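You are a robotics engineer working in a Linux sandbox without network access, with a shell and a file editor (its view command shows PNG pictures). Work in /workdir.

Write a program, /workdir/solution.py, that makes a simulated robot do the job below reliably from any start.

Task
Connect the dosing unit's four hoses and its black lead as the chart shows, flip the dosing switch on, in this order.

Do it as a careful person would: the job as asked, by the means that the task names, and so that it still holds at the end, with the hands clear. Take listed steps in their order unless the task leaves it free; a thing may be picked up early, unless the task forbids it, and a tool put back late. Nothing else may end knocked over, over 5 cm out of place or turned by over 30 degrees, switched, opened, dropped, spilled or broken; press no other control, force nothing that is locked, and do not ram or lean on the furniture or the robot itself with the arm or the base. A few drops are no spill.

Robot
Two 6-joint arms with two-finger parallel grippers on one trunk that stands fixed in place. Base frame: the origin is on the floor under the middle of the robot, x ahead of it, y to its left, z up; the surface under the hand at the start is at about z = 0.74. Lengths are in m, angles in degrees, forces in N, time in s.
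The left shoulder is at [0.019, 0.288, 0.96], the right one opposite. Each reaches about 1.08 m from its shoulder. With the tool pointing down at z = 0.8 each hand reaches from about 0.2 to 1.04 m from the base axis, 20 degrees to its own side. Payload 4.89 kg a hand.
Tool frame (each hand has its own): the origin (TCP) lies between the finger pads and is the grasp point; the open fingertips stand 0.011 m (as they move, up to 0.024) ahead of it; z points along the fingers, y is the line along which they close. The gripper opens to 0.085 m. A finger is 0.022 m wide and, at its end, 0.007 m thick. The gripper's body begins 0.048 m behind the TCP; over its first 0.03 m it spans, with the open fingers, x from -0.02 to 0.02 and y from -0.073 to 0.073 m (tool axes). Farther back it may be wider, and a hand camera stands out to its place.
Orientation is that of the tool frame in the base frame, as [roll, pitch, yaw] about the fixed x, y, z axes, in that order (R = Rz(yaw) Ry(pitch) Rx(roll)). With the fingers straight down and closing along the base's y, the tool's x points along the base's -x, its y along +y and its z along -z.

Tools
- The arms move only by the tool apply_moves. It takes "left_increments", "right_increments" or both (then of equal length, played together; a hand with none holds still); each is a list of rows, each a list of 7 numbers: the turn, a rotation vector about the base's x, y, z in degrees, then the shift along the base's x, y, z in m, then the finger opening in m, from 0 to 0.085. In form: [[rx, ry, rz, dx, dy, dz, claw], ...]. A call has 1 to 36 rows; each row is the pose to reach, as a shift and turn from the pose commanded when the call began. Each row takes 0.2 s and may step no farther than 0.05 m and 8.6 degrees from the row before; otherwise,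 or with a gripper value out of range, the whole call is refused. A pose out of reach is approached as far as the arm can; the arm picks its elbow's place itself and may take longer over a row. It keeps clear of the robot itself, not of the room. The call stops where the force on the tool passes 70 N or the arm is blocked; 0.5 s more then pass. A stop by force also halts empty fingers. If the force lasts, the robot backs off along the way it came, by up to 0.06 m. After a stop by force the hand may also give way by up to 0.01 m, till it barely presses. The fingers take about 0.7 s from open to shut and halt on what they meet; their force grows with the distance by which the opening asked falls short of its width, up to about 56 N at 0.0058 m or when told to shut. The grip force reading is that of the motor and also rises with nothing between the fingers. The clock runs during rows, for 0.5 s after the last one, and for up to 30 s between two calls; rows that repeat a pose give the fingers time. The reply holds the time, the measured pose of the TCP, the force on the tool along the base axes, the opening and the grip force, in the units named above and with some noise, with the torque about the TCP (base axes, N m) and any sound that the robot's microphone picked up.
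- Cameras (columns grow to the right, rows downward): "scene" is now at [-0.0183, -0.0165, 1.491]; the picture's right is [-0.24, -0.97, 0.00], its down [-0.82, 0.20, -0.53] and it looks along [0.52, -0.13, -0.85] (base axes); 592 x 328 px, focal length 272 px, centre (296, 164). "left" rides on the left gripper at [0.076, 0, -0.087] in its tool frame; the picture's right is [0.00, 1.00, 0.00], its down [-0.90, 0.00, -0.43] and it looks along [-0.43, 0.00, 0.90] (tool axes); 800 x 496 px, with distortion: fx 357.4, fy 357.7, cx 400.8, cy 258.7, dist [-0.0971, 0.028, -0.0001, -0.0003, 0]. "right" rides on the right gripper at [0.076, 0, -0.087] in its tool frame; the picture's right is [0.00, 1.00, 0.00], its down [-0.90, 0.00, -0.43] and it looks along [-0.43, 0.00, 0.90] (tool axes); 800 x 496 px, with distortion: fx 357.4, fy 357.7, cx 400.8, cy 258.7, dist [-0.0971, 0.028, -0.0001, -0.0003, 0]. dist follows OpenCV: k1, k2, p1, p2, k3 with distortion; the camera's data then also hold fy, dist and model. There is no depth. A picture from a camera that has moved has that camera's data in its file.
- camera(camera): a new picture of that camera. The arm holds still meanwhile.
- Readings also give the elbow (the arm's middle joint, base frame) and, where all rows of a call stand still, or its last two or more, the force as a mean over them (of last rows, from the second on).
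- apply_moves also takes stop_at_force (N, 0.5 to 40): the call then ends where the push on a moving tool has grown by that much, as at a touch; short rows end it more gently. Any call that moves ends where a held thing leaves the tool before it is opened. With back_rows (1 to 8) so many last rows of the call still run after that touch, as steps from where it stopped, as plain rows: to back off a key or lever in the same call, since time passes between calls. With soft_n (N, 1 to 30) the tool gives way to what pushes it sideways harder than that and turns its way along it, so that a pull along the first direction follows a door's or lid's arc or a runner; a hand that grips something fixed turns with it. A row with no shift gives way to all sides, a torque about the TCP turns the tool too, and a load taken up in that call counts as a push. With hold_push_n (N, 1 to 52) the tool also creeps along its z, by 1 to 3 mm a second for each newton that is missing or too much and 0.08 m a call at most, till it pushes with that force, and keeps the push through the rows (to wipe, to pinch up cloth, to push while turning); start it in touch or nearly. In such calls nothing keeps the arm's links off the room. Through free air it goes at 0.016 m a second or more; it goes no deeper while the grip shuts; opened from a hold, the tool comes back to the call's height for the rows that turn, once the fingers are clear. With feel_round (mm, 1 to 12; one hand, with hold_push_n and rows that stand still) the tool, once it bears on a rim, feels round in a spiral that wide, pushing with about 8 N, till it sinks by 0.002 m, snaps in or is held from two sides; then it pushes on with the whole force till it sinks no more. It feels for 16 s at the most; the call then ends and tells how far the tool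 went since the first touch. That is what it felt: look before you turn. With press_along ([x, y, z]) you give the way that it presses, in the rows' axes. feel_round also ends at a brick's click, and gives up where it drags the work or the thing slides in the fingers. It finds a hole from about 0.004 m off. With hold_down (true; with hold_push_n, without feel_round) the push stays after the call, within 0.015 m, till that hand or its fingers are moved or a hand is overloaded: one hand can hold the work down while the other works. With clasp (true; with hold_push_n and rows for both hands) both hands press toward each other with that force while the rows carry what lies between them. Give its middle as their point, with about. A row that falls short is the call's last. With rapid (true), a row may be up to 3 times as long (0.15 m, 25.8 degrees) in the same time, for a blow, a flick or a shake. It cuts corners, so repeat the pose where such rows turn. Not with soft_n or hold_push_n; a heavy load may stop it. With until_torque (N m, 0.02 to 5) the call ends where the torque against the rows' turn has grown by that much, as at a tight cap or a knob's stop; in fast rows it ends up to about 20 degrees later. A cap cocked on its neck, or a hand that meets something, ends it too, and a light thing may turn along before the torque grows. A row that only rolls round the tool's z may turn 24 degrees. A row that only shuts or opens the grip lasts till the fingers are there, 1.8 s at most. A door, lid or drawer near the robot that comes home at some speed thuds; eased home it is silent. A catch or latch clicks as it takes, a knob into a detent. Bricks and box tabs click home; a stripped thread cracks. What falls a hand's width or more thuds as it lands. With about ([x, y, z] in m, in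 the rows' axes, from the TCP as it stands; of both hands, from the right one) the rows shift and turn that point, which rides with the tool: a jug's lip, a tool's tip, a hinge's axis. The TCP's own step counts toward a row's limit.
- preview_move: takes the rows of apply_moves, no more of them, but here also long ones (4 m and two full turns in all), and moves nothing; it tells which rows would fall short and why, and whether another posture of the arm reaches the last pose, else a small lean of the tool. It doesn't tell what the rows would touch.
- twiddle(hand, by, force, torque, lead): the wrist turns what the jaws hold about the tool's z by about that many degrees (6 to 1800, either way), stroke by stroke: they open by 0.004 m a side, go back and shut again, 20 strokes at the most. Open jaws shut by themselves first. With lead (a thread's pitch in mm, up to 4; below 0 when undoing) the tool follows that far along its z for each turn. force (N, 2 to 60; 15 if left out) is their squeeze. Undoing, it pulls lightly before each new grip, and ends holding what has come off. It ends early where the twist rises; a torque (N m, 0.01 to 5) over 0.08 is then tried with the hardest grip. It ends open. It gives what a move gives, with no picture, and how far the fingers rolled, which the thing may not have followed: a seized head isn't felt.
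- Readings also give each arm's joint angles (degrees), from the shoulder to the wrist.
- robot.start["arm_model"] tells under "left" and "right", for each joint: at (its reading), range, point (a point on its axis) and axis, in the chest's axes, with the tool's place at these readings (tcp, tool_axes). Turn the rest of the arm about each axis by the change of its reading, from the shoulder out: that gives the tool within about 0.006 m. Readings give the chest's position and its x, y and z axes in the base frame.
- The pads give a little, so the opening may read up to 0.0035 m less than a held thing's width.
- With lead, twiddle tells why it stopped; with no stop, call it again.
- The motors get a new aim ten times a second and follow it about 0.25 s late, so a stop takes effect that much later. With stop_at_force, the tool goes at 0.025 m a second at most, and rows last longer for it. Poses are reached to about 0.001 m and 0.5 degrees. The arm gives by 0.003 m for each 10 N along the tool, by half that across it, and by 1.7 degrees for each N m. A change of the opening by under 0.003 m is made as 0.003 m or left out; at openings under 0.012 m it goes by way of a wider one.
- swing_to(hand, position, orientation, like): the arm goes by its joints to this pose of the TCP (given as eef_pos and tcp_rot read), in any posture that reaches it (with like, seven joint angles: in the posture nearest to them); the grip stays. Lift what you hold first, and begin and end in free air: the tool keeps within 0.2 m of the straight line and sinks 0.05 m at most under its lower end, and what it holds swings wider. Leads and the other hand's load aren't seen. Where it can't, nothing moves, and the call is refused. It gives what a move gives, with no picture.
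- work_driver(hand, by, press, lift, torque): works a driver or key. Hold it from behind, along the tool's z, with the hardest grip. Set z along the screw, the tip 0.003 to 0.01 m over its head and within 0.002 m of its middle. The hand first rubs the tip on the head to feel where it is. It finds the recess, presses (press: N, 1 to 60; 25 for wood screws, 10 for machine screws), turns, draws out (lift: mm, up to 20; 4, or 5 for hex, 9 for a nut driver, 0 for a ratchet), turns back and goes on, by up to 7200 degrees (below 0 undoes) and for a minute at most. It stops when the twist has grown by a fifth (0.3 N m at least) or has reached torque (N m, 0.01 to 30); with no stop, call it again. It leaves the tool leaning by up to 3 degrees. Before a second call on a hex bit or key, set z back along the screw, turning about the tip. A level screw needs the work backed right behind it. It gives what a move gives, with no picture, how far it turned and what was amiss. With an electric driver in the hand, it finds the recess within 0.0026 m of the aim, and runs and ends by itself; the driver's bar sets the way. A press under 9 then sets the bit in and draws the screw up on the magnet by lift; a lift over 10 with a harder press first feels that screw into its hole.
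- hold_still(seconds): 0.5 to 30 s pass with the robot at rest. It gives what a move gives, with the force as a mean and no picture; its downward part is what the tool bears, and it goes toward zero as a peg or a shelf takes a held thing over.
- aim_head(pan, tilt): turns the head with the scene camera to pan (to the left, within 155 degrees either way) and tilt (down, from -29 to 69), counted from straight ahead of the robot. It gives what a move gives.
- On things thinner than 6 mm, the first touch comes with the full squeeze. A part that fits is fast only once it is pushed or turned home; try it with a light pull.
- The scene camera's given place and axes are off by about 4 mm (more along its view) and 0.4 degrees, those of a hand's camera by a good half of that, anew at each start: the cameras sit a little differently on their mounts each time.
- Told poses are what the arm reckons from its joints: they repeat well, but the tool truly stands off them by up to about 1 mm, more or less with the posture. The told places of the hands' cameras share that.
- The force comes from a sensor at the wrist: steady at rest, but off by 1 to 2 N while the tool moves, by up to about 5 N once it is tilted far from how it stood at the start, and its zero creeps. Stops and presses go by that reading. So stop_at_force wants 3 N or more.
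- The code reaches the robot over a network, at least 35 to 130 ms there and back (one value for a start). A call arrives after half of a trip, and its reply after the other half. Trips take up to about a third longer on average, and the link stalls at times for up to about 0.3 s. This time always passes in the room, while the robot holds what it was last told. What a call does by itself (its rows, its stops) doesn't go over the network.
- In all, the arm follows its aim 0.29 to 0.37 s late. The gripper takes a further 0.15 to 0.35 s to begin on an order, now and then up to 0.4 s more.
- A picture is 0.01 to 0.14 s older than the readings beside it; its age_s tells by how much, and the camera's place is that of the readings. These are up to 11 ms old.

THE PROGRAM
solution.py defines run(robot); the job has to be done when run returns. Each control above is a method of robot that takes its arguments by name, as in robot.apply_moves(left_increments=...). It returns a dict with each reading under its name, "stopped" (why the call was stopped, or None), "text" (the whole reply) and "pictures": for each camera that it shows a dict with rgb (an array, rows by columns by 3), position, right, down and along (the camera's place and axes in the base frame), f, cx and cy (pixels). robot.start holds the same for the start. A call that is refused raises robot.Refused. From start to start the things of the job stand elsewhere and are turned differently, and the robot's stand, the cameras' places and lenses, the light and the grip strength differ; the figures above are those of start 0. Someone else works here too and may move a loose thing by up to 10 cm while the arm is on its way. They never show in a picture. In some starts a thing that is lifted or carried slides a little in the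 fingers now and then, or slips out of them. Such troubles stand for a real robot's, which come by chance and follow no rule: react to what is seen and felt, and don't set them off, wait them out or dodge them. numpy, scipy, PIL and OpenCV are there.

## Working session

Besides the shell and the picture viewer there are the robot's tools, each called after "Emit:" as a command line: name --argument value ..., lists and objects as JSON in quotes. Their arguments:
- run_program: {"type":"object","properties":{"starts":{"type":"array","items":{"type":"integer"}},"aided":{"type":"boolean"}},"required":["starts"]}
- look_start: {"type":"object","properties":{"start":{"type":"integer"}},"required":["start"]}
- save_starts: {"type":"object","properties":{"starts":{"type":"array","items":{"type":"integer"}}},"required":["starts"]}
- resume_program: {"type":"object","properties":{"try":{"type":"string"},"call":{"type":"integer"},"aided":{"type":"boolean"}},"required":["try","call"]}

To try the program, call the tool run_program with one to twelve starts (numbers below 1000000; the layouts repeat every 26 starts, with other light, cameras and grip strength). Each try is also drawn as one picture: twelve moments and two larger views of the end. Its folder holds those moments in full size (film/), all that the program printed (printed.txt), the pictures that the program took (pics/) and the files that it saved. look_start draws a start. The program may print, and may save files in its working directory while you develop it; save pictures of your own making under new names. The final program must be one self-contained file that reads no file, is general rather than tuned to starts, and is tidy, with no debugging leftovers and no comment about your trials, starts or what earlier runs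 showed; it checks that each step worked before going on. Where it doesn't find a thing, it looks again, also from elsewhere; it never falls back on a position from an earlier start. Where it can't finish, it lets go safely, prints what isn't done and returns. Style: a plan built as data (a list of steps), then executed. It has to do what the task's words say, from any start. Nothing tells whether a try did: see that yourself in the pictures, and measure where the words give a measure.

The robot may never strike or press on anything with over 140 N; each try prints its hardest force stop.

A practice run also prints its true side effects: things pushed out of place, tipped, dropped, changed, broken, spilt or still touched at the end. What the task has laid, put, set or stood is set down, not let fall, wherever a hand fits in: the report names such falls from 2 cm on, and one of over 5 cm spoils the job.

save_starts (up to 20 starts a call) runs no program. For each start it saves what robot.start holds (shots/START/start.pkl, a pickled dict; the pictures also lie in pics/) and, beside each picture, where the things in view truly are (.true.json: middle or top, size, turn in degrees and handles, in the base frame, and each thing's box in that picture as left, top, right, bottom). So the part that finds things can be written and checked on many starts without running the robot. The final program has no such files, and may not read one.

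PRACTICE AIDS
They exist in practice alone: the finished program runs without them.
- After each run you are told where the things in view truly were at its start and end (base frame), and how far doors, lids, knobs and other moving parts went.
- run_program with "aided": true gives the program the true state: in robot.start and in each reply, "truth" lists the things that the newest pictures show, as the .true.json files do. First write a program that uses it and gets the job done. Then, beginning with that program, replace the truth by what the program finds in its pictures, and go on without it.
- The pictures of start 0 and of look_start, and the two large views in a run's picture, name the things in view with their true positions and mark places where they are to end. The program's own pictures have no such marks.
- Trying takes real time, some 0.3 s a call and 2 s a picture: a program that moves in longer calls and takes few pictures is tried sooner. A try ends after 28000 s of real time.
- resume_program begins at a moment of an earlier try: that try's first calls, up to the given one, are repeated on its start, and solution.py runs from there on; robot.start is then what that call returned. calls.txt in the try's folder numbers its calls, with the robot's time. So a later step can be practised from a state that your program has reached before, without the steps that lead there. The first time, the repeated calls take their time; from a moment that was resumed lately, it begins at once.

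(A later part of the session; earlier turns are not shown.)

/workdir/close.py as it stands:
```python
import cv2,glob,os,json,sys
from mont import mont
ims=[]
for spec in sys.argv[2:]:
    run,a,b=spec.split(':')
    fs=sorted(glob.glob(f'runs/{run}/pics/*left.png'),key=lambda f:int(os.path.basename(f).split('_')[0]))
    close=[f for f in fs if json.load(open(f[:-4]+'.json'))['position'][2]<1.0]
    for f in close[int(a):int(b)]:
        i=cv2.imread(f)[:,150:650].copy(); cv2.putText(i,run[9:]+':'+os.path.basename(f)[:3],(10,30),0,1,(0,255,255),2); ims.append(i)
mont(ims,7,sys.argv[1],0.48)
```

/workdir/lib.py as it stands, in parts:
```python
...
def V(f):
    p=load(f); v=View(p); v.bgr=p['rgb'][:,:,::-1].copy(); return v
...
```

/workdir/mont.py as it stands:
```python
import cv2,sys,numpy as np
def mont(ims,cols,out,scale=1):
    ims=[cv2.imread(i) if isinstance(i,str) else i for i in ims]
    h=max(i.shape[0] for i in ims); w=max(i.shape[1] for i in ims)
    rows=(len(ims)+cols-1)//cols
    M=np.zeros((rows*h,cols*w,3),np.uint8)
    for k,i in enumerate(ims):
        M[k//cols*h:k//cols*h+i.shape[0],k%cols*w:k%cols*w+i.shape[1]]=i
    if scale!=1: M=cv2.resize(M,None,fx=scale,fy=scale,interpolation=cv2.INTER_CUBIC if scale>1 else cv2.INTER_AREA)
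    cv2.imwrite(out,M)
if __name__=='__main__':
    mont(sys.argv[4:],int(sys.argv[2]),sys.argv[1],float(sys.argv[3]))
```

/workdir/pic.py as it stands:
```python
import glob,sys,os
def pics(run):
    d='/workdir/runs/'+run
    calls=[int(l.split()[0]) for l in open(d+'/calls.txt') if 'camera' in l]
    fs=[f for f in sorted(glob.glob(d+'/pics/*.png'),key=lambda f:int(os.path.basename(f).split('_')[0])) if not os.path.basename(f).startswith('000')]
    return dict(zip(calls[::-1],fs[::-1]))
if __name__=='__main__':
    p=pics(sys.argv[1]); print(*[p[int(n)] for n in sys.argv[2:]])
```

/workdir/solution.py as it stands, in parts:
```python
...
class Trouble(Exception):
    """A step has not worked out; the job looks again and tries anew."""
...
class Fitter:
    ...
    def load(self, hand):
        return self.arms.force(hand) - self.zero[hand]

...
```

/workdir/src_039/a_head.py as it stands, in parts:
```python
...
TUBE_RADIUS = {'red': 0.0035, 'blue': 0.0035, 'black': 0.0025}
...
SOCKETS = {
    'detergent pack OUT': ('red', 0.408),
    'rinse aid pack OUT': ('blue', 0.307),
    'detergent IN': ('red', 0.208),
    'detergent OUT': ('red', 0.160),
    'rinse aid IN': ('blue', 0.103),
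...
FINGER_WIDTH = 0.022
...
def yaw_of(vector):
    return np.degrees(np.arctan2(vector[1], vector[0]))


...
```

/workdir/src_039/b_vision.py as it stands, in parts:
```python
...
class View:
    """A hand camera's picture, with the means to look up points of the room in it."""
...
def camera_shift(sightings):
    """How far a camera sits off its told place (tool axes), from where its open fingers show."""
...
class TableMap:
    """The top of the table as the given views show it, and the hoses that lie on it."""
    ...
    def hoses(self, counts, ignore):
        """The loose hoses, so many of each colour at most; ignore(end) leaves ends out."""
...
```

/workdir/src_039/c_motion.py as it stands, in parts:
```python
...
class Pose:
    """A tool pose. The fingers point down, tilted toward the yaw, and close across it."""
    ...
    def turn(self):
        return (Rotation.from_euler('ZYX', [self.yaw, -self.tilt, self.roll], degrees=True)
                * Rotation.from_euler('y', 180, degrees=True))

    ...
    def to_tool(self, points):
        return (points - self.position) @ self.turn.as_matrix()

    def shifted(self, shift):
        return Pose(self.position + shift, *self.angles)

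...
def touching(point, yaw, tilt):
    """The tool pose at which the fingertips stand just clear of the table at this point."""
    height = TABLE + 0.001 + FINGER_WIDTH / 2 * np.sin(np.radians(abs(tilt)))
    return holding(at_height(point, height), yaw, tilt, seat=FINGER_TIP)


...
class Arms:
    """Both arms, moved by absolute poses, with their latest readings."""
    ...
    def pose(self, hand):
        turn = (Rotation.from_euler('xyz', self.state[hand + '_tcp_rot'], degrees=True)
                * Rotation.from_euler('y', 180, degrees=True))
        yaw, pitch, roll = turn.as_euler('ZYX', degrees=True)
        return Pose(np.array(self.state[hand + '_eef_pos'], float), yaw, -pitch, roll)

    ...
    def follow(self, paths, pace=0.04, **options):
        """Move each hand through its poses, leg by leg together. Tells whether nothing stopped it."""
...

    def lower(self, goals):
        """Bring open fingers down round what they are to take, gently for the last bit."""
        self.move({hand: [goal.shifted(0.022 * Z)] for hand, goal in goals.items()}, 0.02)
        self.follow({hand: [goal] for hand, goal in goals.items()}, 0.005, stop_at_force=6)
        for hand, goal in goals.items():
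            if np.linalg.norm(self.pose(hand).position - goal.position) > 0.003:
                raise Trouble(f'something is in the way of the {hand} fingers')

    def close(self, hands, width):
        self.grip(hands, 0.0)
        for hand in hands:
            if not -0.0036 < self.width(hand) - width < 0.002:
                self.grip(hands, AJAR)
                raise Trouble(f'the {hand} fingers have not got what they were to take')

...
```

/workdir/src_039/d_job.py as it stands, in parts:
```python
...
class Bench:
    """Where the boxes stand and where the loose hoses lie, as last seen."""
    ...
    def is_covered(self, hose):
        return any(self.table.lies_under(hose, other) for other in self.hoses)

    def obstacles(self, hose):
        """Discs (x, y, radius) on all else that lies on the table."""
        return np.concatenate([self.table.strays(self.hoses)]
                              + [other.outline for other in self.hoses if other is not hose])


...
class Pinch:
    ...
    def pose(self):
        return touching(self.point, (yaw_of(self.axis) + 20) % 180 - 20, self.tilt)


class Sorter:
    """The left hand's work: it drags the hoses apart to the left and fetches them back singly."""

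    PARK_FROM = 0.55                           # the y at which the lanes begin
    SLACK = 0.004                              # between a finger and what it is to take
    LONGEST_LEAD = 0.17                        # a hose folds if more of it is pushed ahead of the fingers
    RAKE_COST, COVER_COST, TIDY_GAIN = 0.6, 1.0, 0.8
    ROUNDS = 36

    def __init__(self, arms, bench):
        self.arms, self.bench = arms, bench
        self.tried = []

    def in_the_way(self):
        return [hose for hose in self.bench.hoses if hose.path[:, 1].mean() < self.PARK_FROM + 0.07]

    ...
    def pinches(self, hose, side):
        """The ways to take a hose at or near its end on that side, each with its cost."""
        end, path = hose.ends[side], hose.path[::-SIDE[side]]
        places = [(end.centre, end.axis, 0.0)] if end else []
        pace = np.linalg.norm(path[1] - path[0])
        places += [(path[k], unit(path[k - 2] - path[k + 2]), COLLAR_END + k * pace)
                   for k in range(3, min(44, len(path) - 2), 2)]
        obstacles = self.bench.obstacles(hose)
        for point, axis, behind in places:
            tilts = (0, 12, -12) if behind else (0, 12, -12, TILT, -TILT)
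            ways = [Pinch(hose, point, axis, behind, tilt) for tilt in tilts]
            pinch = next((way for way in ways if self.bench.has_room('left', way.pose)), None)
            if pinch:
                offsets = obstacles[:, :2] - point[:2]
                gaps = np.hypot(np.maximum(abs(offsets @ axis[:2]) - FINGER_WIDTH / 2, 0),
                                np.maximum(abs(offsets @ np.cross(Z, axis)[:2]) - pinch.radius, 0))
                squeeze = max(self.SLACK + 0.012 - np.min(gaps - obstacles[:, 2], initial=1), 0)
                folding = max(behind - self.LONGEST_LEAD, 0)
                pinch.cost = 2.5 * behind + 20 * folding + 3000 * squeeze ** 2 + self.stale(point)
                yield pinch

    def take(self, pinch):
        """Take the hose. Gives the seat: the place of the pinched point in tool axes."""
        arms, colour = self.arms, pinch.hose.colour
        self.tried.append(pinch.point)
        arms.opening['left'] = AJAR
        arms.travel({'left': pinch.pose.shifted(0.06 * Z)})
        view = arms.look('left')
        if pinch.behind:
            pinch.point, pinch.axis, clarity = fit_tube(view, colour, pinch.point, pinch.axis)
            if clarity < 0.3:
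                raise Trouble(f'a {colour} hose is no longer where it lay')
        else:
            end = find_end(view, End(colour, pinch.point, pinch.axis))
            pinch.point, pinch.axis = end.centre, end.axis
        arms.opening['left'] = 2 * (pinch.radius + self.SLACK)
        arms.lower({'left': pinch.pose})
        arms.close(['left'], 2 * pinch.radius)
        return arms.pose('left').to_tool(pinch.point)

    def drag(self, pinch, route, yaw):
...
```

View /workdir/v/spread.png

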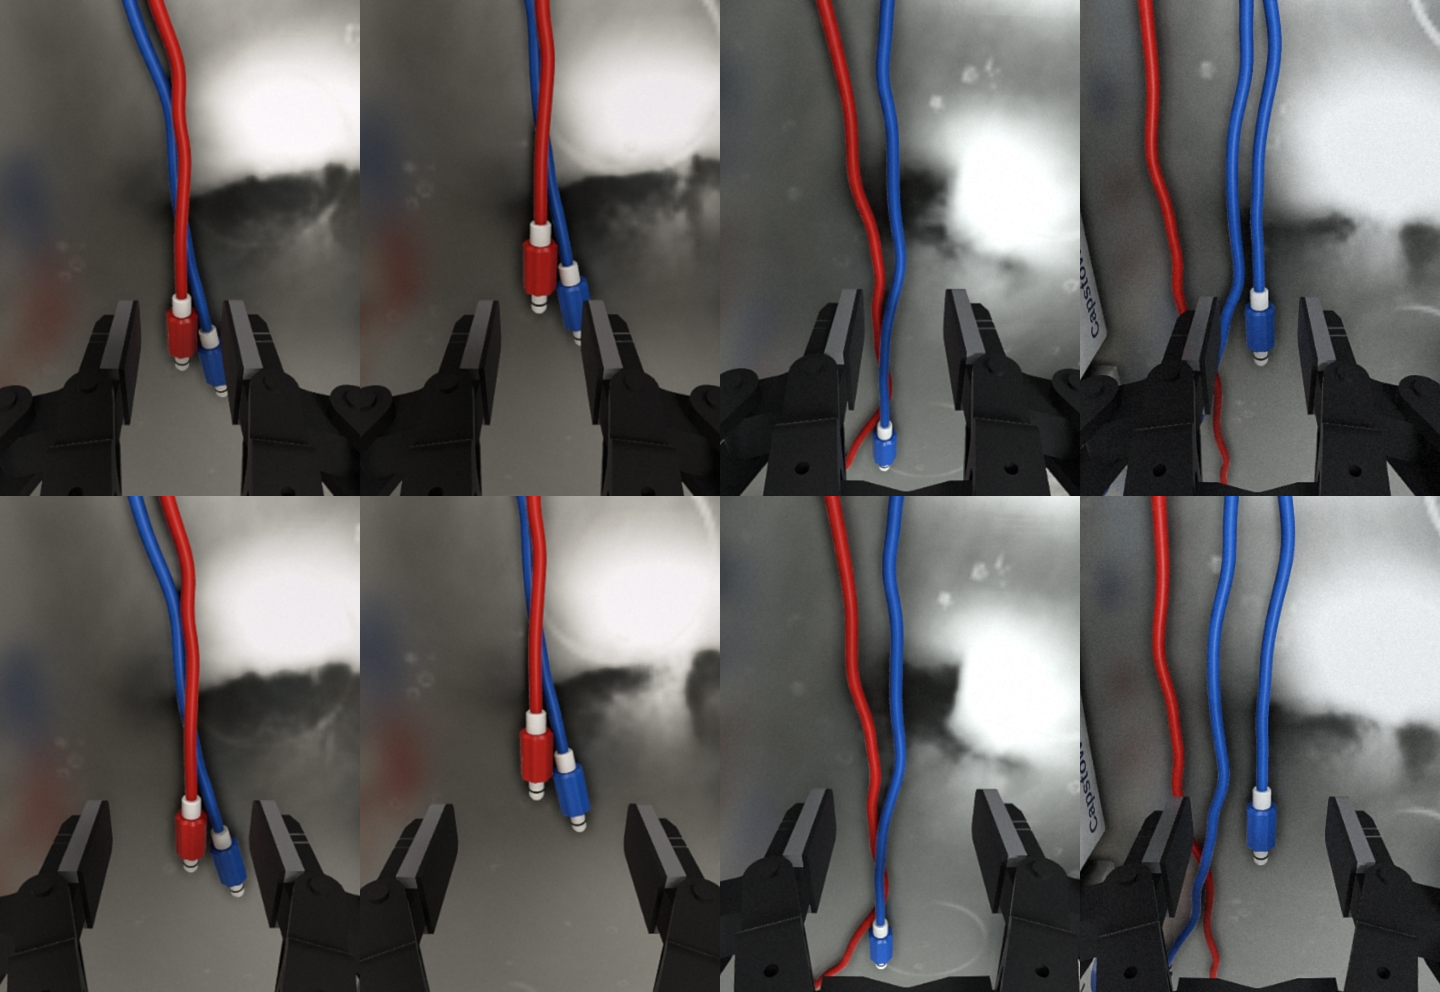

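```bash
cd /workdir && cat > exp98b.py <<'EOF'
import numpy as np
def run(robot):
    r = robot.start
    def show(r): print(r['left_eef_pos'], r['left_force'], r['left_grip_width'], r['stopped'])
    show(r)
    r = robot.apply_moves(left_increments=[[0,0,0,0,0,0,0]]); show(r)
    r = robot.apply_moves(left_increments=[[0,0,0,0,0,0.015,0],[0,0,0,0,0,0.03,0]]+[[0,0,0,-0.002*k,0.03*k,0.03,0] for k in range(1,11)]); show(r)
    robot.camera(camera='left')
EOF
cp exp98b.py solution.py
```

```text
(no output)
```

Emit:
resume_program --try "039_start98" --call 81

```text
start 98: the program ran to its end; ended at 207 s after 3 calls; force stops 0; side effects: dose red hose is still touched; picture: runs/044_start98/film.png
truly, at the start (base frame, m): red hose middle [0.451, 0.003, 0.747]; red coupling middle [0.492, 0.23, 0.749], turned -30.0 degrees; red coupling middle [0.457, -0.229, 0.748], turned -172.0 degrees; blue hose middle [0.385, 0.093, 0.744]; blue coupling middle [0.419, 0.324, 0.748], turned -10.0 degrees; blue coupling middle [0.352, -0.138, 0.748], turned -8.0 degrees; red hose middle [0.311, 0.005, 0.744]; red coupling middle [0.31, 0.238, 0.748], turned 1.0 degrees; red coupling middle [0.312, -0.229, 0.748], turned 180.0 degrees; blue hose middle [0.446, 0.027, 0.744]; blue coupling middle [0.475, 0.257, 0.748], turned 178.0 degrees; blue coupling middle [0.38, -0.196, 0.748], turned 156.0 degrees; black lead middle [0.286, -0.098, 0.744]; black plug middle [0.278, 0.144, 0.748], turned -178.0 degrees; black plug middle [0.293, -0.339, 0.748], turned 2.0 degrees; dosing switch middle [0.566, -0.114, 0.857], turned to 0.0 degrees (shut 0.0, open 90.0)
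truly, at the end (base frame, m): red hose middle [0.363, 0.304, 0.757]; red coupling middle [0.347, 0.534, 0.777], turned -58.0 degrees; red coupling middle [0.396, 0.073, 0.749], turned -173.0 degrees; blue coupling middle [0.448, 0.676, 0.749], turned 180.0 degrees; blue hose middle [0.384, 0.026, 0.744]; blue coupling middle [0.348, 0.257, 0.749], turned -166.0 degrees; blue coupling middle [0.385, -0.206, 0.749], turned -6.0 degrees; dosing switch middle [0.566, -0.114, 0.857], turned to 0.0 degrees (shut 0.0, open 90.0); detergent pack middle [0.565, 0.295, 0.822], turned -90.0 degrees; rinse aid pack middle [0.565, 0.195, 0.822], turned -90.0 degrees; trap lid middle [0.635, -0.585, 0.756], turned 180.0 degrees
truly, parts that move: dosing switch turns from 0 (shut) to 90 (open) degrees: 0 at the start, 0 to 0 on the way, 0 at the end
[0.3664, 0.1883, 0.7694] [-0.5, -1.1, 2.0] 0.0149 stopped in row 6 (left hand): the force on the tool changed by as much as was asked; the commanded pose now lies on the row's line, as far along as the tool got
[0.3662, 0.1883, 0.7692] [-0.8, -0.7, 3.5] 0.0043 None
[0.346, 0.4883, 0.7991] [-0.7, -0.6, -0.5] 0.0043 None
```

Emit:
resume_program --try "039_start100" --call 92

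```text
start 100: the program ran to its end; ended at 238 s after 3 calls; force stops 0; side effects: dose blue hose a is still touched; picture: runs/045_start100/film.png
truly, at the start (base frame, m): red hose middle [0.464, 0.082, 0.744]; red coupling middle [0.473, 0.315, 0.748], turned 1.0 degrees; red coupling middle [0.453, -0.151, 0.748], turned 177.0 degrees; blue hose middle [0.34, 0.081, 0.746]; blue coupling middle [0.285, 0.308, 0.748], turned -168.0 degrees; blue coupling middle [0.417, -0.139, 0.749], turned 16.0 degrees; red hose middle [0.38, -0.005, 0.744]; red coupling middle [0.4, 0.226, 0.748], turned 8.0 degrees; red coupling middle [0.316, -0.228, 0.748], turned 157.0 degrees; blue hose middle [0.439, -0.087, 0.745]; blue coupling middle [0.47, 0.144, 0.753], turned 160.0 degrees; blue coupling middle [0.412, -0.319, 0.748], turned -8.0 degrees; black lead middle [0.274, -0.061, 0.744]; black plug middle [0.259, 0.18, 0.748], turned -177.0 degrees; black plug middle [0.288, -0.302, 0.748], turned 4.0 degrees; dosing switch middle [0.566, -0.114, 0.857], turned to 0.0 degrees (shut 0.0, open 90.0)
truly, at the end (base frame, m): red hose middle [0.39, 0.083, 0.744]; red coupling middle [0.398, 0.312, 0.749], turned -12.0 degrees; red coupling middle [0.447, -0.141, 0.749], turned -155.0 degrees; blue hose middle [0.364, 0.214, 0.758]; blue coupling middle [0.337, 0.445, 0.779], turned 5.0 degrees; blue coupling middle [0.377, -0.019, 0.749], turned -172.0 degrees; dosing switch middle [0.566, -0.114, 0.857], turned to 0.0 degrees (shut 0.0, open 90.0); detergent pack middle [0.564, 0.296, 0.822], turned -90.0 degrees; rinse aid pack middle [0.564, 0.195, 0.822], turned -90.0 degrees; trap lid middle [0.635, -0.585, 0.756], turned 180.0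 degrees
truly, parts that move: dosing switch turns from 0 (shut) to 90 (open) degrees: 0 at the start, 0 to 0 on the way, 0 at the end
[0.3581, 0.1392, 0.7695] [-0.8, 0.0, 2.8] 0.0248 stopped in row 6 (left hand): the force on the tool changed by as much as was asked; the commanded pose now lies on the row's line, as far along as the tool got
[0.3582, 0.1392, 0.7699] [0.2, 0.0, 2.1] 0.0163 None
[0.3379, 0.4392, 0.7991] [0.4, -0.7, 0.3] 0.0163 None
```

Emit:
resume_program --try "039_start108" --call 47

```text
start 108: the program ran to its end; ended at 120 s after 3 calls; force stops 0; side effects: dose blue hose is still touched; picture: runs/046_start108/film.png
truly, at the start (base frame, m): red hose middle [0.451, 0.139, 0.744]; red coupling middle [0.458, 0.371, 0.748], turned -7.0 degrees; red coupling middle [0.46, -0.094, 0.748], turned -180.0 degrees; blue hose middle [0.438, 0.039, 0.746]; blue coupling middle [0.491, 0.261, 0.749], turned -48.0 degrees; blue coupling middle [0.474, -0.183, 0.748], turned -154.0 degrees; red hose middle [0.288, 0.066, 0.746]; red coupling middle [0.321, 0.298, 0.749], turned 174.0 degrees; red coupling middle [0.255, -0.165, 0.749], turned -12.0 degrees; blue hose middle [0.416, -0.121, 0.744]; blue coupling middle [0.412, 0.113, 0.748], turned 2.0 degrees; blue coupling middle [0.424, -0.355, 0.748], turned -178.0 degrees; black lead middle [0.285, -0.052, 0.744]; black plug middle [0.238, 0.184, 0.748], turned -173.0 degrees; black plug middle [0.331, -0.29, 0.748], turned 6.0 degrees; dosing switch middle [0.566, -0.114, 0.857], turned to 0.0 degrees (shut 0.0, open 90.0)
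truly, at the end (base frame, m): red hose middle [0.451, 0.139, 0.744]; red coupling middle [0.458, 0.371, 0.748], turned -7.0 degrees; red coupling middle [0.46, -0.094, 0.748], turned -179.0 degrees; blue hose middle [0.438, 0.038, 0.746]; blue coupling middle [0.49, 0.26, 0.749], turned -123.0 degrees; blue coupling middle [0.474, -0.185, 0.749], turned 24.0 degrees; red coupling middle [0.38, 0.678, 0.749], turned -3.0 degrees; blue hose middle [0.399, 0.181, 0.754]; blue coupling middle [0.394, 0.413, 0.777], turned -16.0 degrees; blue coupling middle [0.407, -0.052, 0.749], turned -178.0 degrees; dosing switch middle [0.566, -0.114, 0.857], turned to 0.0 degrees (shut 0.0, open 90.0); detergent pack middle [0.565, 0.296, 0.822], turned -90.0 degrees; rinse aid pack middle [0.564, 0.195, 0.822], turned -90.0 degrees; trap lid middle [0.635, -0.585, 0.756], turned 180.0 degrees
truly, parts that move: dosing switch turns from 0 (shut) to 90 (open) degrees: 0 at the start, 0 to 0 on the way, 0 at the end
[0.415, 0.0681, 0.7702] [-0.5, 0.6, 2.2] 0.015 stopped in row 6 (left hand): the force on the tool changed by as much as was asked; the commanded pose now lies on the row's line, as far along as the tool got
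[0.415, 0.0681, 0.7703] [-0.1, 0.7, 0.7] 0.0053 None
[0.3951, 0.3682, 0.7997] [-0.2, 0.2, 0.0] 0.0053 None
```

Emit:
resume_program --try "039_start108" --call 57

```text
start 108: the program ran to its end; ended at 148 s after 3 calls; force stops 0; side effects: dose blue hose a is still touched; picture: runs/047_start108/film.png
truly, at the start (base frame, m): red hose middle [0.451, 0.139, 0.744]; red coupling middle [0.458, 0.371, 0.748], turned -7.0 degrees; red coupling middle [0.46, -0.094, 0.748], turned -180.0 degrees; blue hose middle [0.438, 0.039, 0.746]; blue coupling middle [0.491, 0.261, 0.749], turned -48.0 degrees; blue coupling middle [0.474, -0.183, 0.748], turned -154.0 degrees; red hose middle [0.288, 0.066, 0.746]; red coupling middle [0.321, 0.298, 0.749], turned 174.0 degrees; red coupling middle [0.255, -0.165, 0.749], turned -12.0 degrees; blue hose middle [0.416, -0.121, 0.744]; blue coupling middle [0.412, 0.113, 0.748], turned 2.0 degrees; blue coupling middle [0.424, -0.355, 0.748], turned -178.0 degrees; black lead middle [0.285, -0.052, 0.744]; black plug middle [0.238, 0.184, 0.748], turned -173.0 degrees; black plug middle [0.331, -0.29, 0.748], turned 6.0 degrees; dosing switch middle [0.566, -0.114, 0.857], turned to 0.0 degrees (shut 0.0, open 90.0)
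truly, at the end (base frame, m): red hose middle [0.451, 0.139, 0.744]; red coupling middle [0.458, 0.371, 0.749], turned -7.0 degrees; red coupling middle [0.46, -0.094, 0.749], turned -179.0 degrees; blue hose middle [0.439, 0.038, 0.746]; blue coupling middle [0.487, 0.261, 0.749], turned -114.0 degrees; blue coupling middle [0.473, -0.186, 0.749], turned -157.0 degrees; blue hose middle [0.401, 0.181, 0.753]; blue coupling middle [0.394, 0.413, 0.779], turned -179.0 degrees; blue coupling middle [0.41, -0.052, 0.749], turned 2.0 degrees; dosing switch middle [0.566, -0.114, 0.857], turned to 0.0 degrees (shut 0.0, open 90.0); detergent pack middle [0.565, 0.296, 0.822], turned -90.0 degrees; rinse aid pack middle [0.564, 0.195, 0.822], turned -90.0 degrees; trap lid middle [0.635, -0.585, 0.756], turned 180.0 degrees
truly, parts that move: dosing switch turns from 0 (shut) to 90 (open) degrees: 0 at the start, 0 to 0 on the way, 0 at the end
[0.4152, 0.1066, 0.7698] [-0.5, 0.6, 2.1] 0.0252 stopped in row 6 (left hand): the force on the tool changed by as much as was asked; the commanded pose now lies on the row's line, as far along as the tool got
[0.4152, 0.1066, 0.7702] [0.6, 0.4, 1.6] 0.0168 None
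[0.3944, 0.4063, 0.7995] [0.1, 0.0, -0.1] 0.0168 None
```

```bash
cd /workdir && cp final_039.py solution.py; python3 mont.py v/grip.png 2 0.8 $(ls runs/04[4-7]*/pics/*left.png)
```

```text
(no output)
```

View /workdir/v/grip.png

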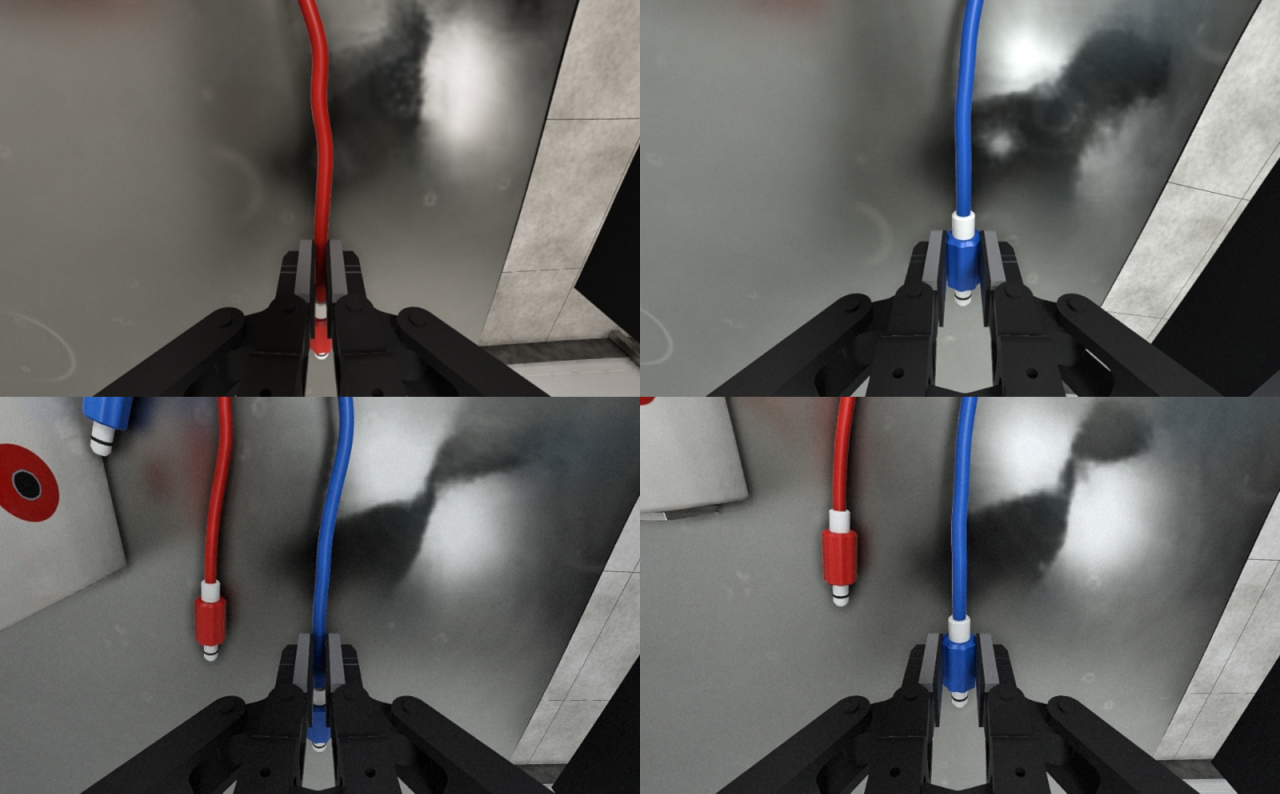

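```bash
cd /workdir && python3 - <<'EOF'
def sub(f, old, new):
    s = open(f).read()
    assert s.count(old) == 1, (f, old, s.count(old))
    open(f, 'w').write(s.replace(old, new))
c, d = 'src/c_motion.py', 'src/d_job.py'
sub(c, "    def lower(self, goals):\n", "    def lower(self, goals, tolerance=0.003):\n")
sub(c, "if np.linalg.norm(self.pose(hand).position - goal.position) > 0.003:", "if np.linalg.norm(self.pose(hand).position - goal.position) > tolerance:")
sub(d, """    RAKE_COST, COVER_COST""", """    RAISED_LENGTH = 0.045                      # so far behind its middle an end holds the tube off the table
    RAKE_COST, COVER_COST""")
sub(d, '''        """Take the hose. Gives the seat: the place of the pinched point in tool axes."""
''', '''        """Take the hose. Gives the seat: the place of the pinched point in tool axes.

        Fingers that land on another tube still reach an end and the raised tube behind it;
        elsewhere they push that tube aside for the next time.
        """
''')
sub(d, """        arms.lower({'left': pinch.pose})
        arms.close(['left'], 2 * pinch.radius)
        return arms.pose('left').to_tool(pinch.point)
""", """        arms.lower({'left': pinch.pose}, tolerance=0.0075)
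        landed = arms.pose('left')
        if landed.position[2] > pinch.pose.position[2] + 0.003 and pinch.behind > self.RAISED_LENGTH:
            arms.opening['left'] = 0.05
            arms.follow({'left': [landed.shifted(-0.003 * Z)]})
            raise Trouble(f'another hose lies close beside the {colour} one')
        arms.close(['left'], 2 * pinch.radius)
        return arms.pose('left').to_tool(pinch.point)
""")
EOF
cat src/[a-y]_*.py > solution.py; python3 -m py_compile solution.py; wc -l solution.py; awk 'length > 110' solution.py; diff final_039.py solution.py
```

```text
1450 solution.py
725c725
<     def lower(self, goals):
---
>     def lower(self, goals, tolerance=0.003):
730c730
<             if np.linalg.norm(self.pose(hand).position - goal.position) > 0.003:
---
>             if np.linalg.norm(self.pose(hand).position - goal.position) > tolerance:
914a915
>     RAISED_LENGTH = 0.045                      # so far behind its middle an end holds the tube off the table
955c956,960
<         """Take the hose. Gives the seat: the place of the pinched point in tool axes."""
---
>         """Take the hose. Gives the seat: the place of the pinched point in tool axes.
> 
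>         Fingers that land on another tube still reach an end and the raised tube behind it;
>         elsewhere they push that tube aside for the next time.
>         """
969c974,979
<         arms.lower({'left': pinch.pose})
---
>         arms.lower({'left': pinch.pose}, tolerance=0.0075)
>         landed = arms.pose('left')
>         if landed.position[2] > pinch.pose.position[2] + 0.003 and pinch.behind > self.RAISED_LENGTH:
>             arms.opening['left'] = 0.05
>             arms.follow({'left': [landed.shifted(-0.003 * Z)]})
>             raise Trouble(f'another hose lies close beside the {colour} one')
```

Emit:
run_program --starts '[98,100,108]'

```text
start 98: the program ran to its end; ended at 1177 s after 578 calls; force stops 0; side effects: none; picture: runs/048_start98/film.png
truly, at the start (base frame, m): red hose middle [0.451, 0.003, 0.747]; red coupling middle [0.492, 0.23, 0.749], turned -30.0 degrees; red coupling middle [0.457, -0.229, 0.748], turned -172.0 degrees; blue hose middle [0.385, 0.093, 0.744]; blue coupling middle [0.419, 0.324, 0.748], turned -10.0 degrees; blue coupling middle [0.352, -0.138, 0.748], turned -8.0 degrees; red hose middle [0.311, 0.005, 0.744]; red coupling middle [0.31, 0.238, 0.748], turned 1.0 degrees; red coupling middle [0.312, -0.229, 0.748], turned 180.0 degrees; blue hose middle [0.446, 0.027, 0.744]; blue coupling middle [0.475, 0.257, 0.748], turned 178.0 degrees; blue coupling middle [0.38, -0.196, 0.748], turned 156.0 degrees; black lead middle [0.286, -0.098, 0.744]; black plug middle [0.278, 0.144, 0.748], turned -178.0 degrees; black plug middle [0.293, -0.339, 0.748], turned 2.0 degrees; dosing switch middle [0.566, -0.114, 0.857], turned to 0.0 degrees (shut 0.0, open 90.0)
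truly, at the end (base frame, m): red hose middle [0.379, 0.2, 0.764]; red coupling middle [0.494, 0.295, 0.785], turned -87.0 degrees; red coupling middle [0.493, 0.095, 0.785], turned -92.0 degrees; blue hose middle [0.381, 0.089, 0.762]; blue coupling middle [0.494, 0.194, 0.785], turned -82.0 degrees; blue coupling middle [0.493, -0.01, 0.785], turned 106.0 degrees; red hose middle [0.386, -0.08, 0.761]; red coupling middle [0.493, 0.047, 0.785], turned -85.0 degrees; red coupling middle [0.493, -0.205, 0.785], turned -92.0 degrees; blue hose middle [0.38, -0.155, 0.762]; blue coupling middle [0.493, -0.058, 0.785], turned -85.0 degrees; blue coupling middle [0.493, -0.26, 0.785], turned -95.0 degrees; black lead middle [0.379, -0.215, 0.763]; black plug middle [0.501, -0.114, 0.785], turned -89.0 degrees; black plug middle [0.501, -0.315, 0.785], turned -92.0 degrees; dosing switch middle [0.565, -0.113, 0.857], turned to 90.0 degrees (shut 0.0, open 90.0)
truly, parts that move: dosing switch turns from 0 (shut) to 90 (open) degrees: 0 at the start, 0 to 90 on the way, 90 at the end
Trying again, since something is in the way of the left fingers.
Trying again, since another hose lies close beside the red one.
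Trying again, since another hose lies close beside the red one.
Trying again, since another hose lies close beside the red one.
Trying again, since another hose lies close beside the red one.
Trying again, since another hose lies close beside the red one.
Trying again, since something is in the way of the left fingers.
Trying again, since another hose lies close beside the red one.
Trying again, since another hose lies close beside the red one.
Trying again, since another hose lies close beside the red one.
Trying again, since another hose lies close beside the red one.
The hoses and the lead are connected and the dosing switch is on.

start 100: the program ran to its end; ended at 946 s after 508 calls; force stops 0; side effects: none; picture: runs/048_start100/film.png
truly, at the start (base frame, m): red hose middle [0.464, 0.082, 0.744]; red coupling middle [0.473, 0.315, 0.748], turned 1.0 degrees; red coupling middle [0.453, -0.151, 0.748], turned 177.0 degrees; blue hose middle [0.34, 0.081, 0.746]; blue coupling middle [0.285, 0.308, 0.748], turned -168.0 degrees; blue coupling middle [0.417, -0.139, 0.749], turned 16.0 degrees; red hose middle [0.38, -0.005, 0.744]; red coupling middle [0.4, 0.226, 0.748], turned 8.0 degrees; red coupling middle [0.316, -0.228, 0.748], turned 157.0 degrees; blue hose middle [0.439, -0.087, 0.745]; blue coupling middle [0.47, 0.144, 0.753], turned 160.0 degrees; blue coupling middle [0.412, -0.319, 0.748], turned -8.0 degrees; black lead middle [0.274, -0.061, 0.744]; black plug middle [0.259, 0.18, 0.748], turned -177.0 degrees; black plug middle [0.288, -0.302, 0.748], turned 4.0 degrees; dosing switch middle [0.566, -0.114, 0.857], turned to 0.0 degrees (shut 0.0, open 90.0)
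truly, at the end (base frame, m): red hose middle [0.379, 0.201, 0.764]; red coupling middle [0.494, 0.295, 0.785], turned -83.0 degrees; red coupling middle [0.493, 0.095, 0.785], turned -92.0 degrees; blue hose middle [0.38, -0.159, 0.761]; blue coupling middle [0.493, -0.058, 0.785], turned 50.0 degrees; blue coupling middle [0.493, -0.26, 0.784], turned -108.0 degrees; red hose middle [0.387, -0.082, 0.762]; red coupling middle [0.493, 0.047, 0.785], turned -88.0 degrees; red coupling middle [0.493, -0.205, 0.785], turned 92.0 degrees; blue hose middle [0.38, 0.097, 0.763]; blue coupling middle [0.494, 0.194, 0.785], turned -81.0 degrees; blue coupling middle [0.493, -0.01, 0.785], turned -94.0 degrees; black lead middle [0.379, -0.218, 0.764]; black plug middle [0.501, -0.114, 0.785], turned -90.0 degrees; black plug middle [0.501, -0.315, 0.785], turned 91.0 degrees; dosing switch middle [0.565, -0.113, 0.857], turned to 90.0 degrees (shut 0.0, open 90.0)
truly, parts that move: dosing switch turns from 0 (shut) to 90 (open) degrees: 0 at the start, 0 to 90 on the way, 90 at the end
Trying again, since another hose lies close beside the blue one.
Trying again, since a move ended early (stopped in row 5 (right hand): the held thing left the tool; the commanded pose is now the measured one).
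Trying again, since a move ended early (stopped in row 5 (left hand): the held thing left the tool; the commanded pose is now the measured one).
The hoses and the lead are connected and the dosing switch is on.

start 108: the program ran to its end; ended at 1010 s after 502 calls; force stops 0; side effects: none; picture: runs/048_start108/film.png
truly, at the start (base frame, m): red hose middle [0.451, 0.139, 0.744]; red coupling middle [0.458, 0.371, 0.748], turned -7.0 degrees; red coupling middle [0.46, -0.094, 0.748], turned -180.0 degrees; blue hose middle [0.438, 0.039, 0.746]; blue coupling middle [0.491, 0.261, 0.749], turned -48.0 degrees; blue coupling middle [0.474, -0.183, 0.748], turned -154.0 degrees; red hose middle [0.288, 0.066, 0.746]; red coupling middle [0.321, 0.298, 0.749], turned 174.0 degrees; red coupling middle [0.255, -0.165, 0.749], turned -12.0 degrees; blue hose middle [0.416, -0.121, 0.744]; blue coupling middle [0.412, 0.113, 0.748], turned 2.0 degrees; blue coupling middle [0.424, -0.355, 0.748], turned -178.0 degrees; black lead middle [0.285, -0.052, 0.744]; black plug middle [0.238, 0.184, 0.748], turned -173.0 degrees; black plug middle [0.331, -0.29, 0.748], turned 6.0 degrees; dosing switch middle [0.566, -0.114, 0.857], turned to 0.0 degrees (shut 0.0, open 90.0)
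truly, at the end (base frame, m): red hose middle [0.379, 0.201, 0.764]; red coupling middle [0.494, 0.296, 0.785], turned 76.0 degrees; red coupling middle [0.493, 0.095, 0.785], turned -96.0 degrees; blue hose middle [0.38, -0.16, 0.764]; blue coupling middle [0.493, -0.058, 0.785], turned -80.0 degrees; blue coupling middle [0.493, -0.26, 0.785], turned 99.0 degrees; red hose middle [0.386, -0.079, 0.765]; red coupling middle [0.493, 0.047, 0.785], turned 91.0 degrees; red coupling middle [0.492, -0.205, 0.785], turned 89.0 degrees; blue hose middle [0.38, 0.099, 0.764]; blue coupling middle [0.493, 0.195, 0.785], turned 87.0 degrees; blue coupling middle [0.493, -0.01, 0.785], turned -91.0 degrees; black lead middle [0.377, -0.213, 0.767]; black plug middle [0.501, -0.114, 0.785], turned -90.0 degrees; black plug middle [0.501, -0.315, 0.785], turned -90.0 degrees; dosing switch middle [0.565, -0.113, 0.857], turned to 90.0 degrees (shut 0.0, open 90.0)
truly, parts that move: dosing switch turns from 0 (shut) to 90 (open) degrees: 0 at the start, 0 to 90 on the way, 90 at the end
Trying again, since a move ended early (stopped in row 6 (left hand): the held thing left the tool; the commanded pose is now the measured one).
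Trying again, since a move ended early (stopped in row 4 (right hand): the held thing left the tool; the commanded pose is now the measured one).
The hoses and the lead are connected and the dosing switch is on.
```

```bash
cd /workdir && cmp solution.py runs/048_start98/solution.py && python3 close.py v/s98b.png 048_start98:3:17; cat shots/0/start.pkl >/dev/null 2>&1; python3 - <<'EOF'
from pic import pics
import os, json
p=pics('048_start98')
for c,f in sorted(p.items()):
    j=json.load(open(f[:-4]+'.json'))
    if 60<c<200: print(c,os.path.basename(f),[round(x,3) for x in j['position']], end=' | ')
EOF
```

```text
63 079_left.png [0.374, -0.113, 1.131] | 65 081_left.png [0.389, 0.339, 1.132] | 67 083_left.png [0.453, 0.852, 1.151] | 69 086_left.png [0.364, 0.152, 0.912] | 73 090_left.png [0.374, -0.036, 1.131] | 75 093_left.png [0.388, 0.413, 1.13] | 77 095_left.png [0.454, 0.927, 1.151] | 79 098_left.png [0.383, -0.005, 0.912] | 84 103_left.png [0.374, -0.129, 1.13] | 86 106_left.png [0.389, 0.32, 1.131] | 88 108_left.png [0.454, 0.834, 1.151] | 90 111_left.png [0.388, -0.017, 0.911] | 95 116_left.png [0.374, -0.068, 1.13] | 97 119_left.png [0.389, 0.381, 1.132] | 99 121_left.png [0.453, 0.896, 1.15] | 101 124_left.png [0.404, -0.002, 0.912] | 106 129_left.png [0.375, -0.066, 1.131] | 108 131_left.png [0.389, 0.384, 1.131] | 110 134_left.png [0.453, 0.898, 1.151] | 112 136_left.png [0.419, 0.013, 0.912] | 117 142_left.png [0.374, -0.13, 1.131] | 119 144_left.png [0.388, 0.32, 1.131] | 121 146_left.png [0.455, 0.834, 1.151] | 123 149_left.png [0.418, 0.027, 0.911] | 128 154_left.png [0.375, -0.037, 1.131] | 130 156_left.png [0.389, 0.413, 1.131] | 132 159_left.png [0.453, 0.927, 1.151] | 137 165_left.png [0.374, -0.111, 1.131] | 139 167_left.png [0.389, 0.34, 1.131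] | 141 169_left.png [0.453, 0.854, 1.151] | 143 172_left.png [0.296, 0.158, 0.912] | 147 176_left.png [0.374, -0.095, 1.13] | 149 178_left.png [0.389, 0.355, 1.131] | 151 180_left.png [0.453, 0.868, 1.151] | 153 183_left.png [0.348, -0.007, 0.912] | 158 188_left.png [0.374, -0.044, 1.131] | 160 190_left.png [0.389, 0.406, 1.131] | 162 192_left.png [0.453, 0.919, 1.151] | 164 195_left.png [0.356, 0.009, 0.912] | 169 200_left.png [0.374, -0.135, 1.131] | 171 202_left.png [0.389, 0.316, 1.131] | 173 204_left.png [0.453, 0.829, 1.151] | 175 207_left.png [0.366, -0.001, 0.912] | 180 212_left.png [0.374, -0.053, 1.131] | 182 214_left.png [0.389, 0.398, 1.131] | 184 216_left.png [0.453, 0.91, 1.15] | 186 219_left.png [0.378, 0.029, 0.912] | 191 224_left.png [0.375, -0.083, 1.13] | 193 226_left.png [0.389, 0.368, 1.131] | 195 228_left.png [0.453, 0.881, 1.151] | 197 231_left.png [0.391, 0.02, 0.912] | 
```

View /workdir/v/s98b.png

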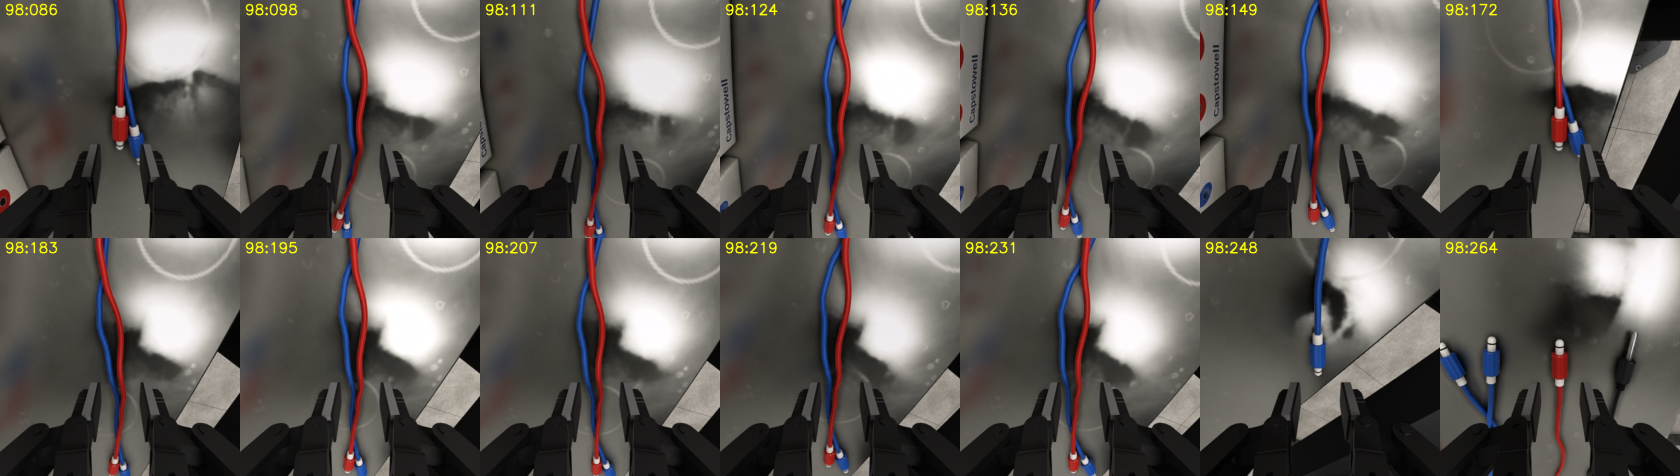

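```bash
cd /workdir && python3 - <<'EOF'
def sub(f, old, new):
    s = open(f).read()
    assert s.count(old) == 1, (f, old, s.count(old))
    open(f, 'w').write(s.replace(old, new))
d = 'src/d_job.py'
sub(d, """                offsets = obstacles[:, :2] - point[:2]
                gaps = np.hypot(np.maximum(abs(offsets @ axis[:2]) - FINGER_WIDTH / 2, 0),
                                np.maximum(abs(offsets @ np.cross(Z, axis)[:2]) - pinch.radius, 0))
                squeeze = max(self.SLACK + 0.012 - np.min(gaps - obstacles[:, 2], initial=1), 0)
                folding""", """                squeeze = max(self.SLACK + 0.012 - pinch.room(obstacles), 0)
                folding""")
sub(d, """    RAISED_LENGTH = 0.045                      # so far behind its middle an end holds the tube off the table
""", "")
sub(d, """        return touching(self.point, (yaw_of(self.axis) + 20) % 180 - 20, self.tilt)
""", """        return touching(self.point, (yaw_of(self.axis) + 20) % 180 - 20, self.tilt)

    @property
    def is_raised(self):
        \"\"\"Whether the end holds this place so high that fingers which stand on another tube reach it.\"\"\"
        return self.behind < 0.045

    def room(self, obstacles):
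        \"\"\"The width that these discs leave free for the fingers beside the hose.\"\"\"
        offsets, radii = obstacles[:, :2] - self.point[:2], obstacles[:, 2]
        gaps = np.hypot(np.maximum(abs(offsets @ self.axis[:2]) - FINGER_WIDTH / 2, 0),
                        np.maximum(abs(offsets @ np.cross(Z, self.axis)[:2]) - self.radius, 0)) - radii
        harmless = self.is_raised & (radii <= max(TUBE_RADIUS.values()))
        return np.min(np.where(harmless, np.maximum(gaps, 0.008), gaps), initial=1)
""")
sub(d, """        \"\"\"Take the hose. Gives the seat: the place of the pinched point in tool axes.

        Fingers that land on another tube still reach an end and the raised tube behind it;
        elsewhere they push that tube aside for the next time.
        \"\"\"
""", """        \"\"\"Take the hose. Gives the seat: the place of the pinched point in tool axes.

        Fingers that land on another tube, too high for their own, push it aside for the next time.
        \"\"\"
""")
sub(d, "+ 0.003 and pinch.behind > self.RAISED_LENGTH:", "+ 0.003 and not pinch.is_raised:")
EOF
cat > t23.py <<'EOF'
from lib import *
from pic import pics
import pickle
class R: pass
def test(run, calls, row):
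    p = pics(run)
    st = pickle.load(open('shots/0/start.pkl','rb'))
    r = R(); r.start = st
    arms = Arms(r); bench = Bench(arms); sorter = Sorter(arms, bench)
    bench.row = np.array(row); bench.mouths = {n: bench.row + l*Y for n,(_,l) in SOCKETS.items()}
    first = [c for c in sorted(p) if 'left' in p[c]][:2]
    def pose_of(f):
        q = load(f); A = np.array([q['right'], q['down'], q['along']])
        T = np.array([[0,1,0],[-0.9004,0,-0.435],[-0.435,0,0.9004]])
        Rm = A.T @ T
        t = Rotation.from_matrix(Rm) * Rotation.from_euler('y',180,degrees=True)
        y,pi,ro = t.as_euler('ZYX',degrees=True)
        return Pose(np.array(q['position']) - Rm @ [0.076,0,-0.087], y,-pi,ro)
    shift = camera_shift([(V(p[c]), pose_of(p[c])) for c in first])
    views = [View(load(p[c]), pose_of(p[c]).turn.apply(shift)) for c in calls]
    bench.table = TableMap(views, bench.row, bench.on_table)
    bench.hoses = bench.table.hoses(bench.loose, bench.is_plugged)
    print(run)
    for h in sorter.in_the_way():
        print(' ', h.colour, h.path[-1], 'covered', bench.is_covered(h), [(round(q.behind,3), round(q.cost,2)) for q in sorted(sorter.pinches(h,'left'), key=lambda q:q.cost)[:4]])
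test('048_start98', (63,65,67), [0.504,-0.114,0.7845])
test('039_start100', (64,66,68), [0.504,-0.114,0.7845])
test('039_start108', (39,41,43), [0.504,-0.114,0.7845])
EOF
python3 t23.py
```

```text
048_start98
  red [0.3678 0.2048 0.743 ] covered False [(np.float64(0.041), np.float64(0.3)), (0.0, np.float64(0.83)), (np.float64(0.161), np.float64(1.0)), (np.float64(0.173), np.float64(1.03))]
  blue [0.3554 0.2281 0.743 ] covered True [(0.0, np.float64(0.81)), (np.float64(0.042), np.float64(0.9)), (np.float64(0.054), np.float64(0.95)), (np.float64(0.162), np.float64(1.12))]
039_start100
  red [0.4369 0.2696 0.743 ] covered True [(np.float64(0.041), np.float64(0.1)), (np.float64(0.053), np.float64(0.13)), (np.float64(0.065), np.float64(0.16)), (np.float64(0.077), np.float64(0.19))]
  blue [0.3611 0.1178 0.743 ] covered False [(0.0, np.float64(0.19)), (np.float64(0.041), np.float64(0.3)), (np.float64(0.161), np.float64(0.72)), (np.float64(0.149), np.float64(0.74))]
039_start108
  red [0.4554 0.3455 0.743 ] covered True [(0.0, 0.0)]
  blue [0.4811 0.2372 0.743 ] covered False [(np.float64(0.185), np.float64(1.26)), (np.float64(0.197), np.float64(1.51)), (np.float64(0.209), np.float64(1.74)), (np.float64(0.221), np.float64(1.99))]
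  blue [0.4139 0.086  0.743 ] covered False [(0.0, np.float64(0.19)), (np.float64(0.042), np.float64(0.3)), (np.float64(0.066), np.float64(0.57)), (np.float64(0.054), np.float64(0.57))]
```

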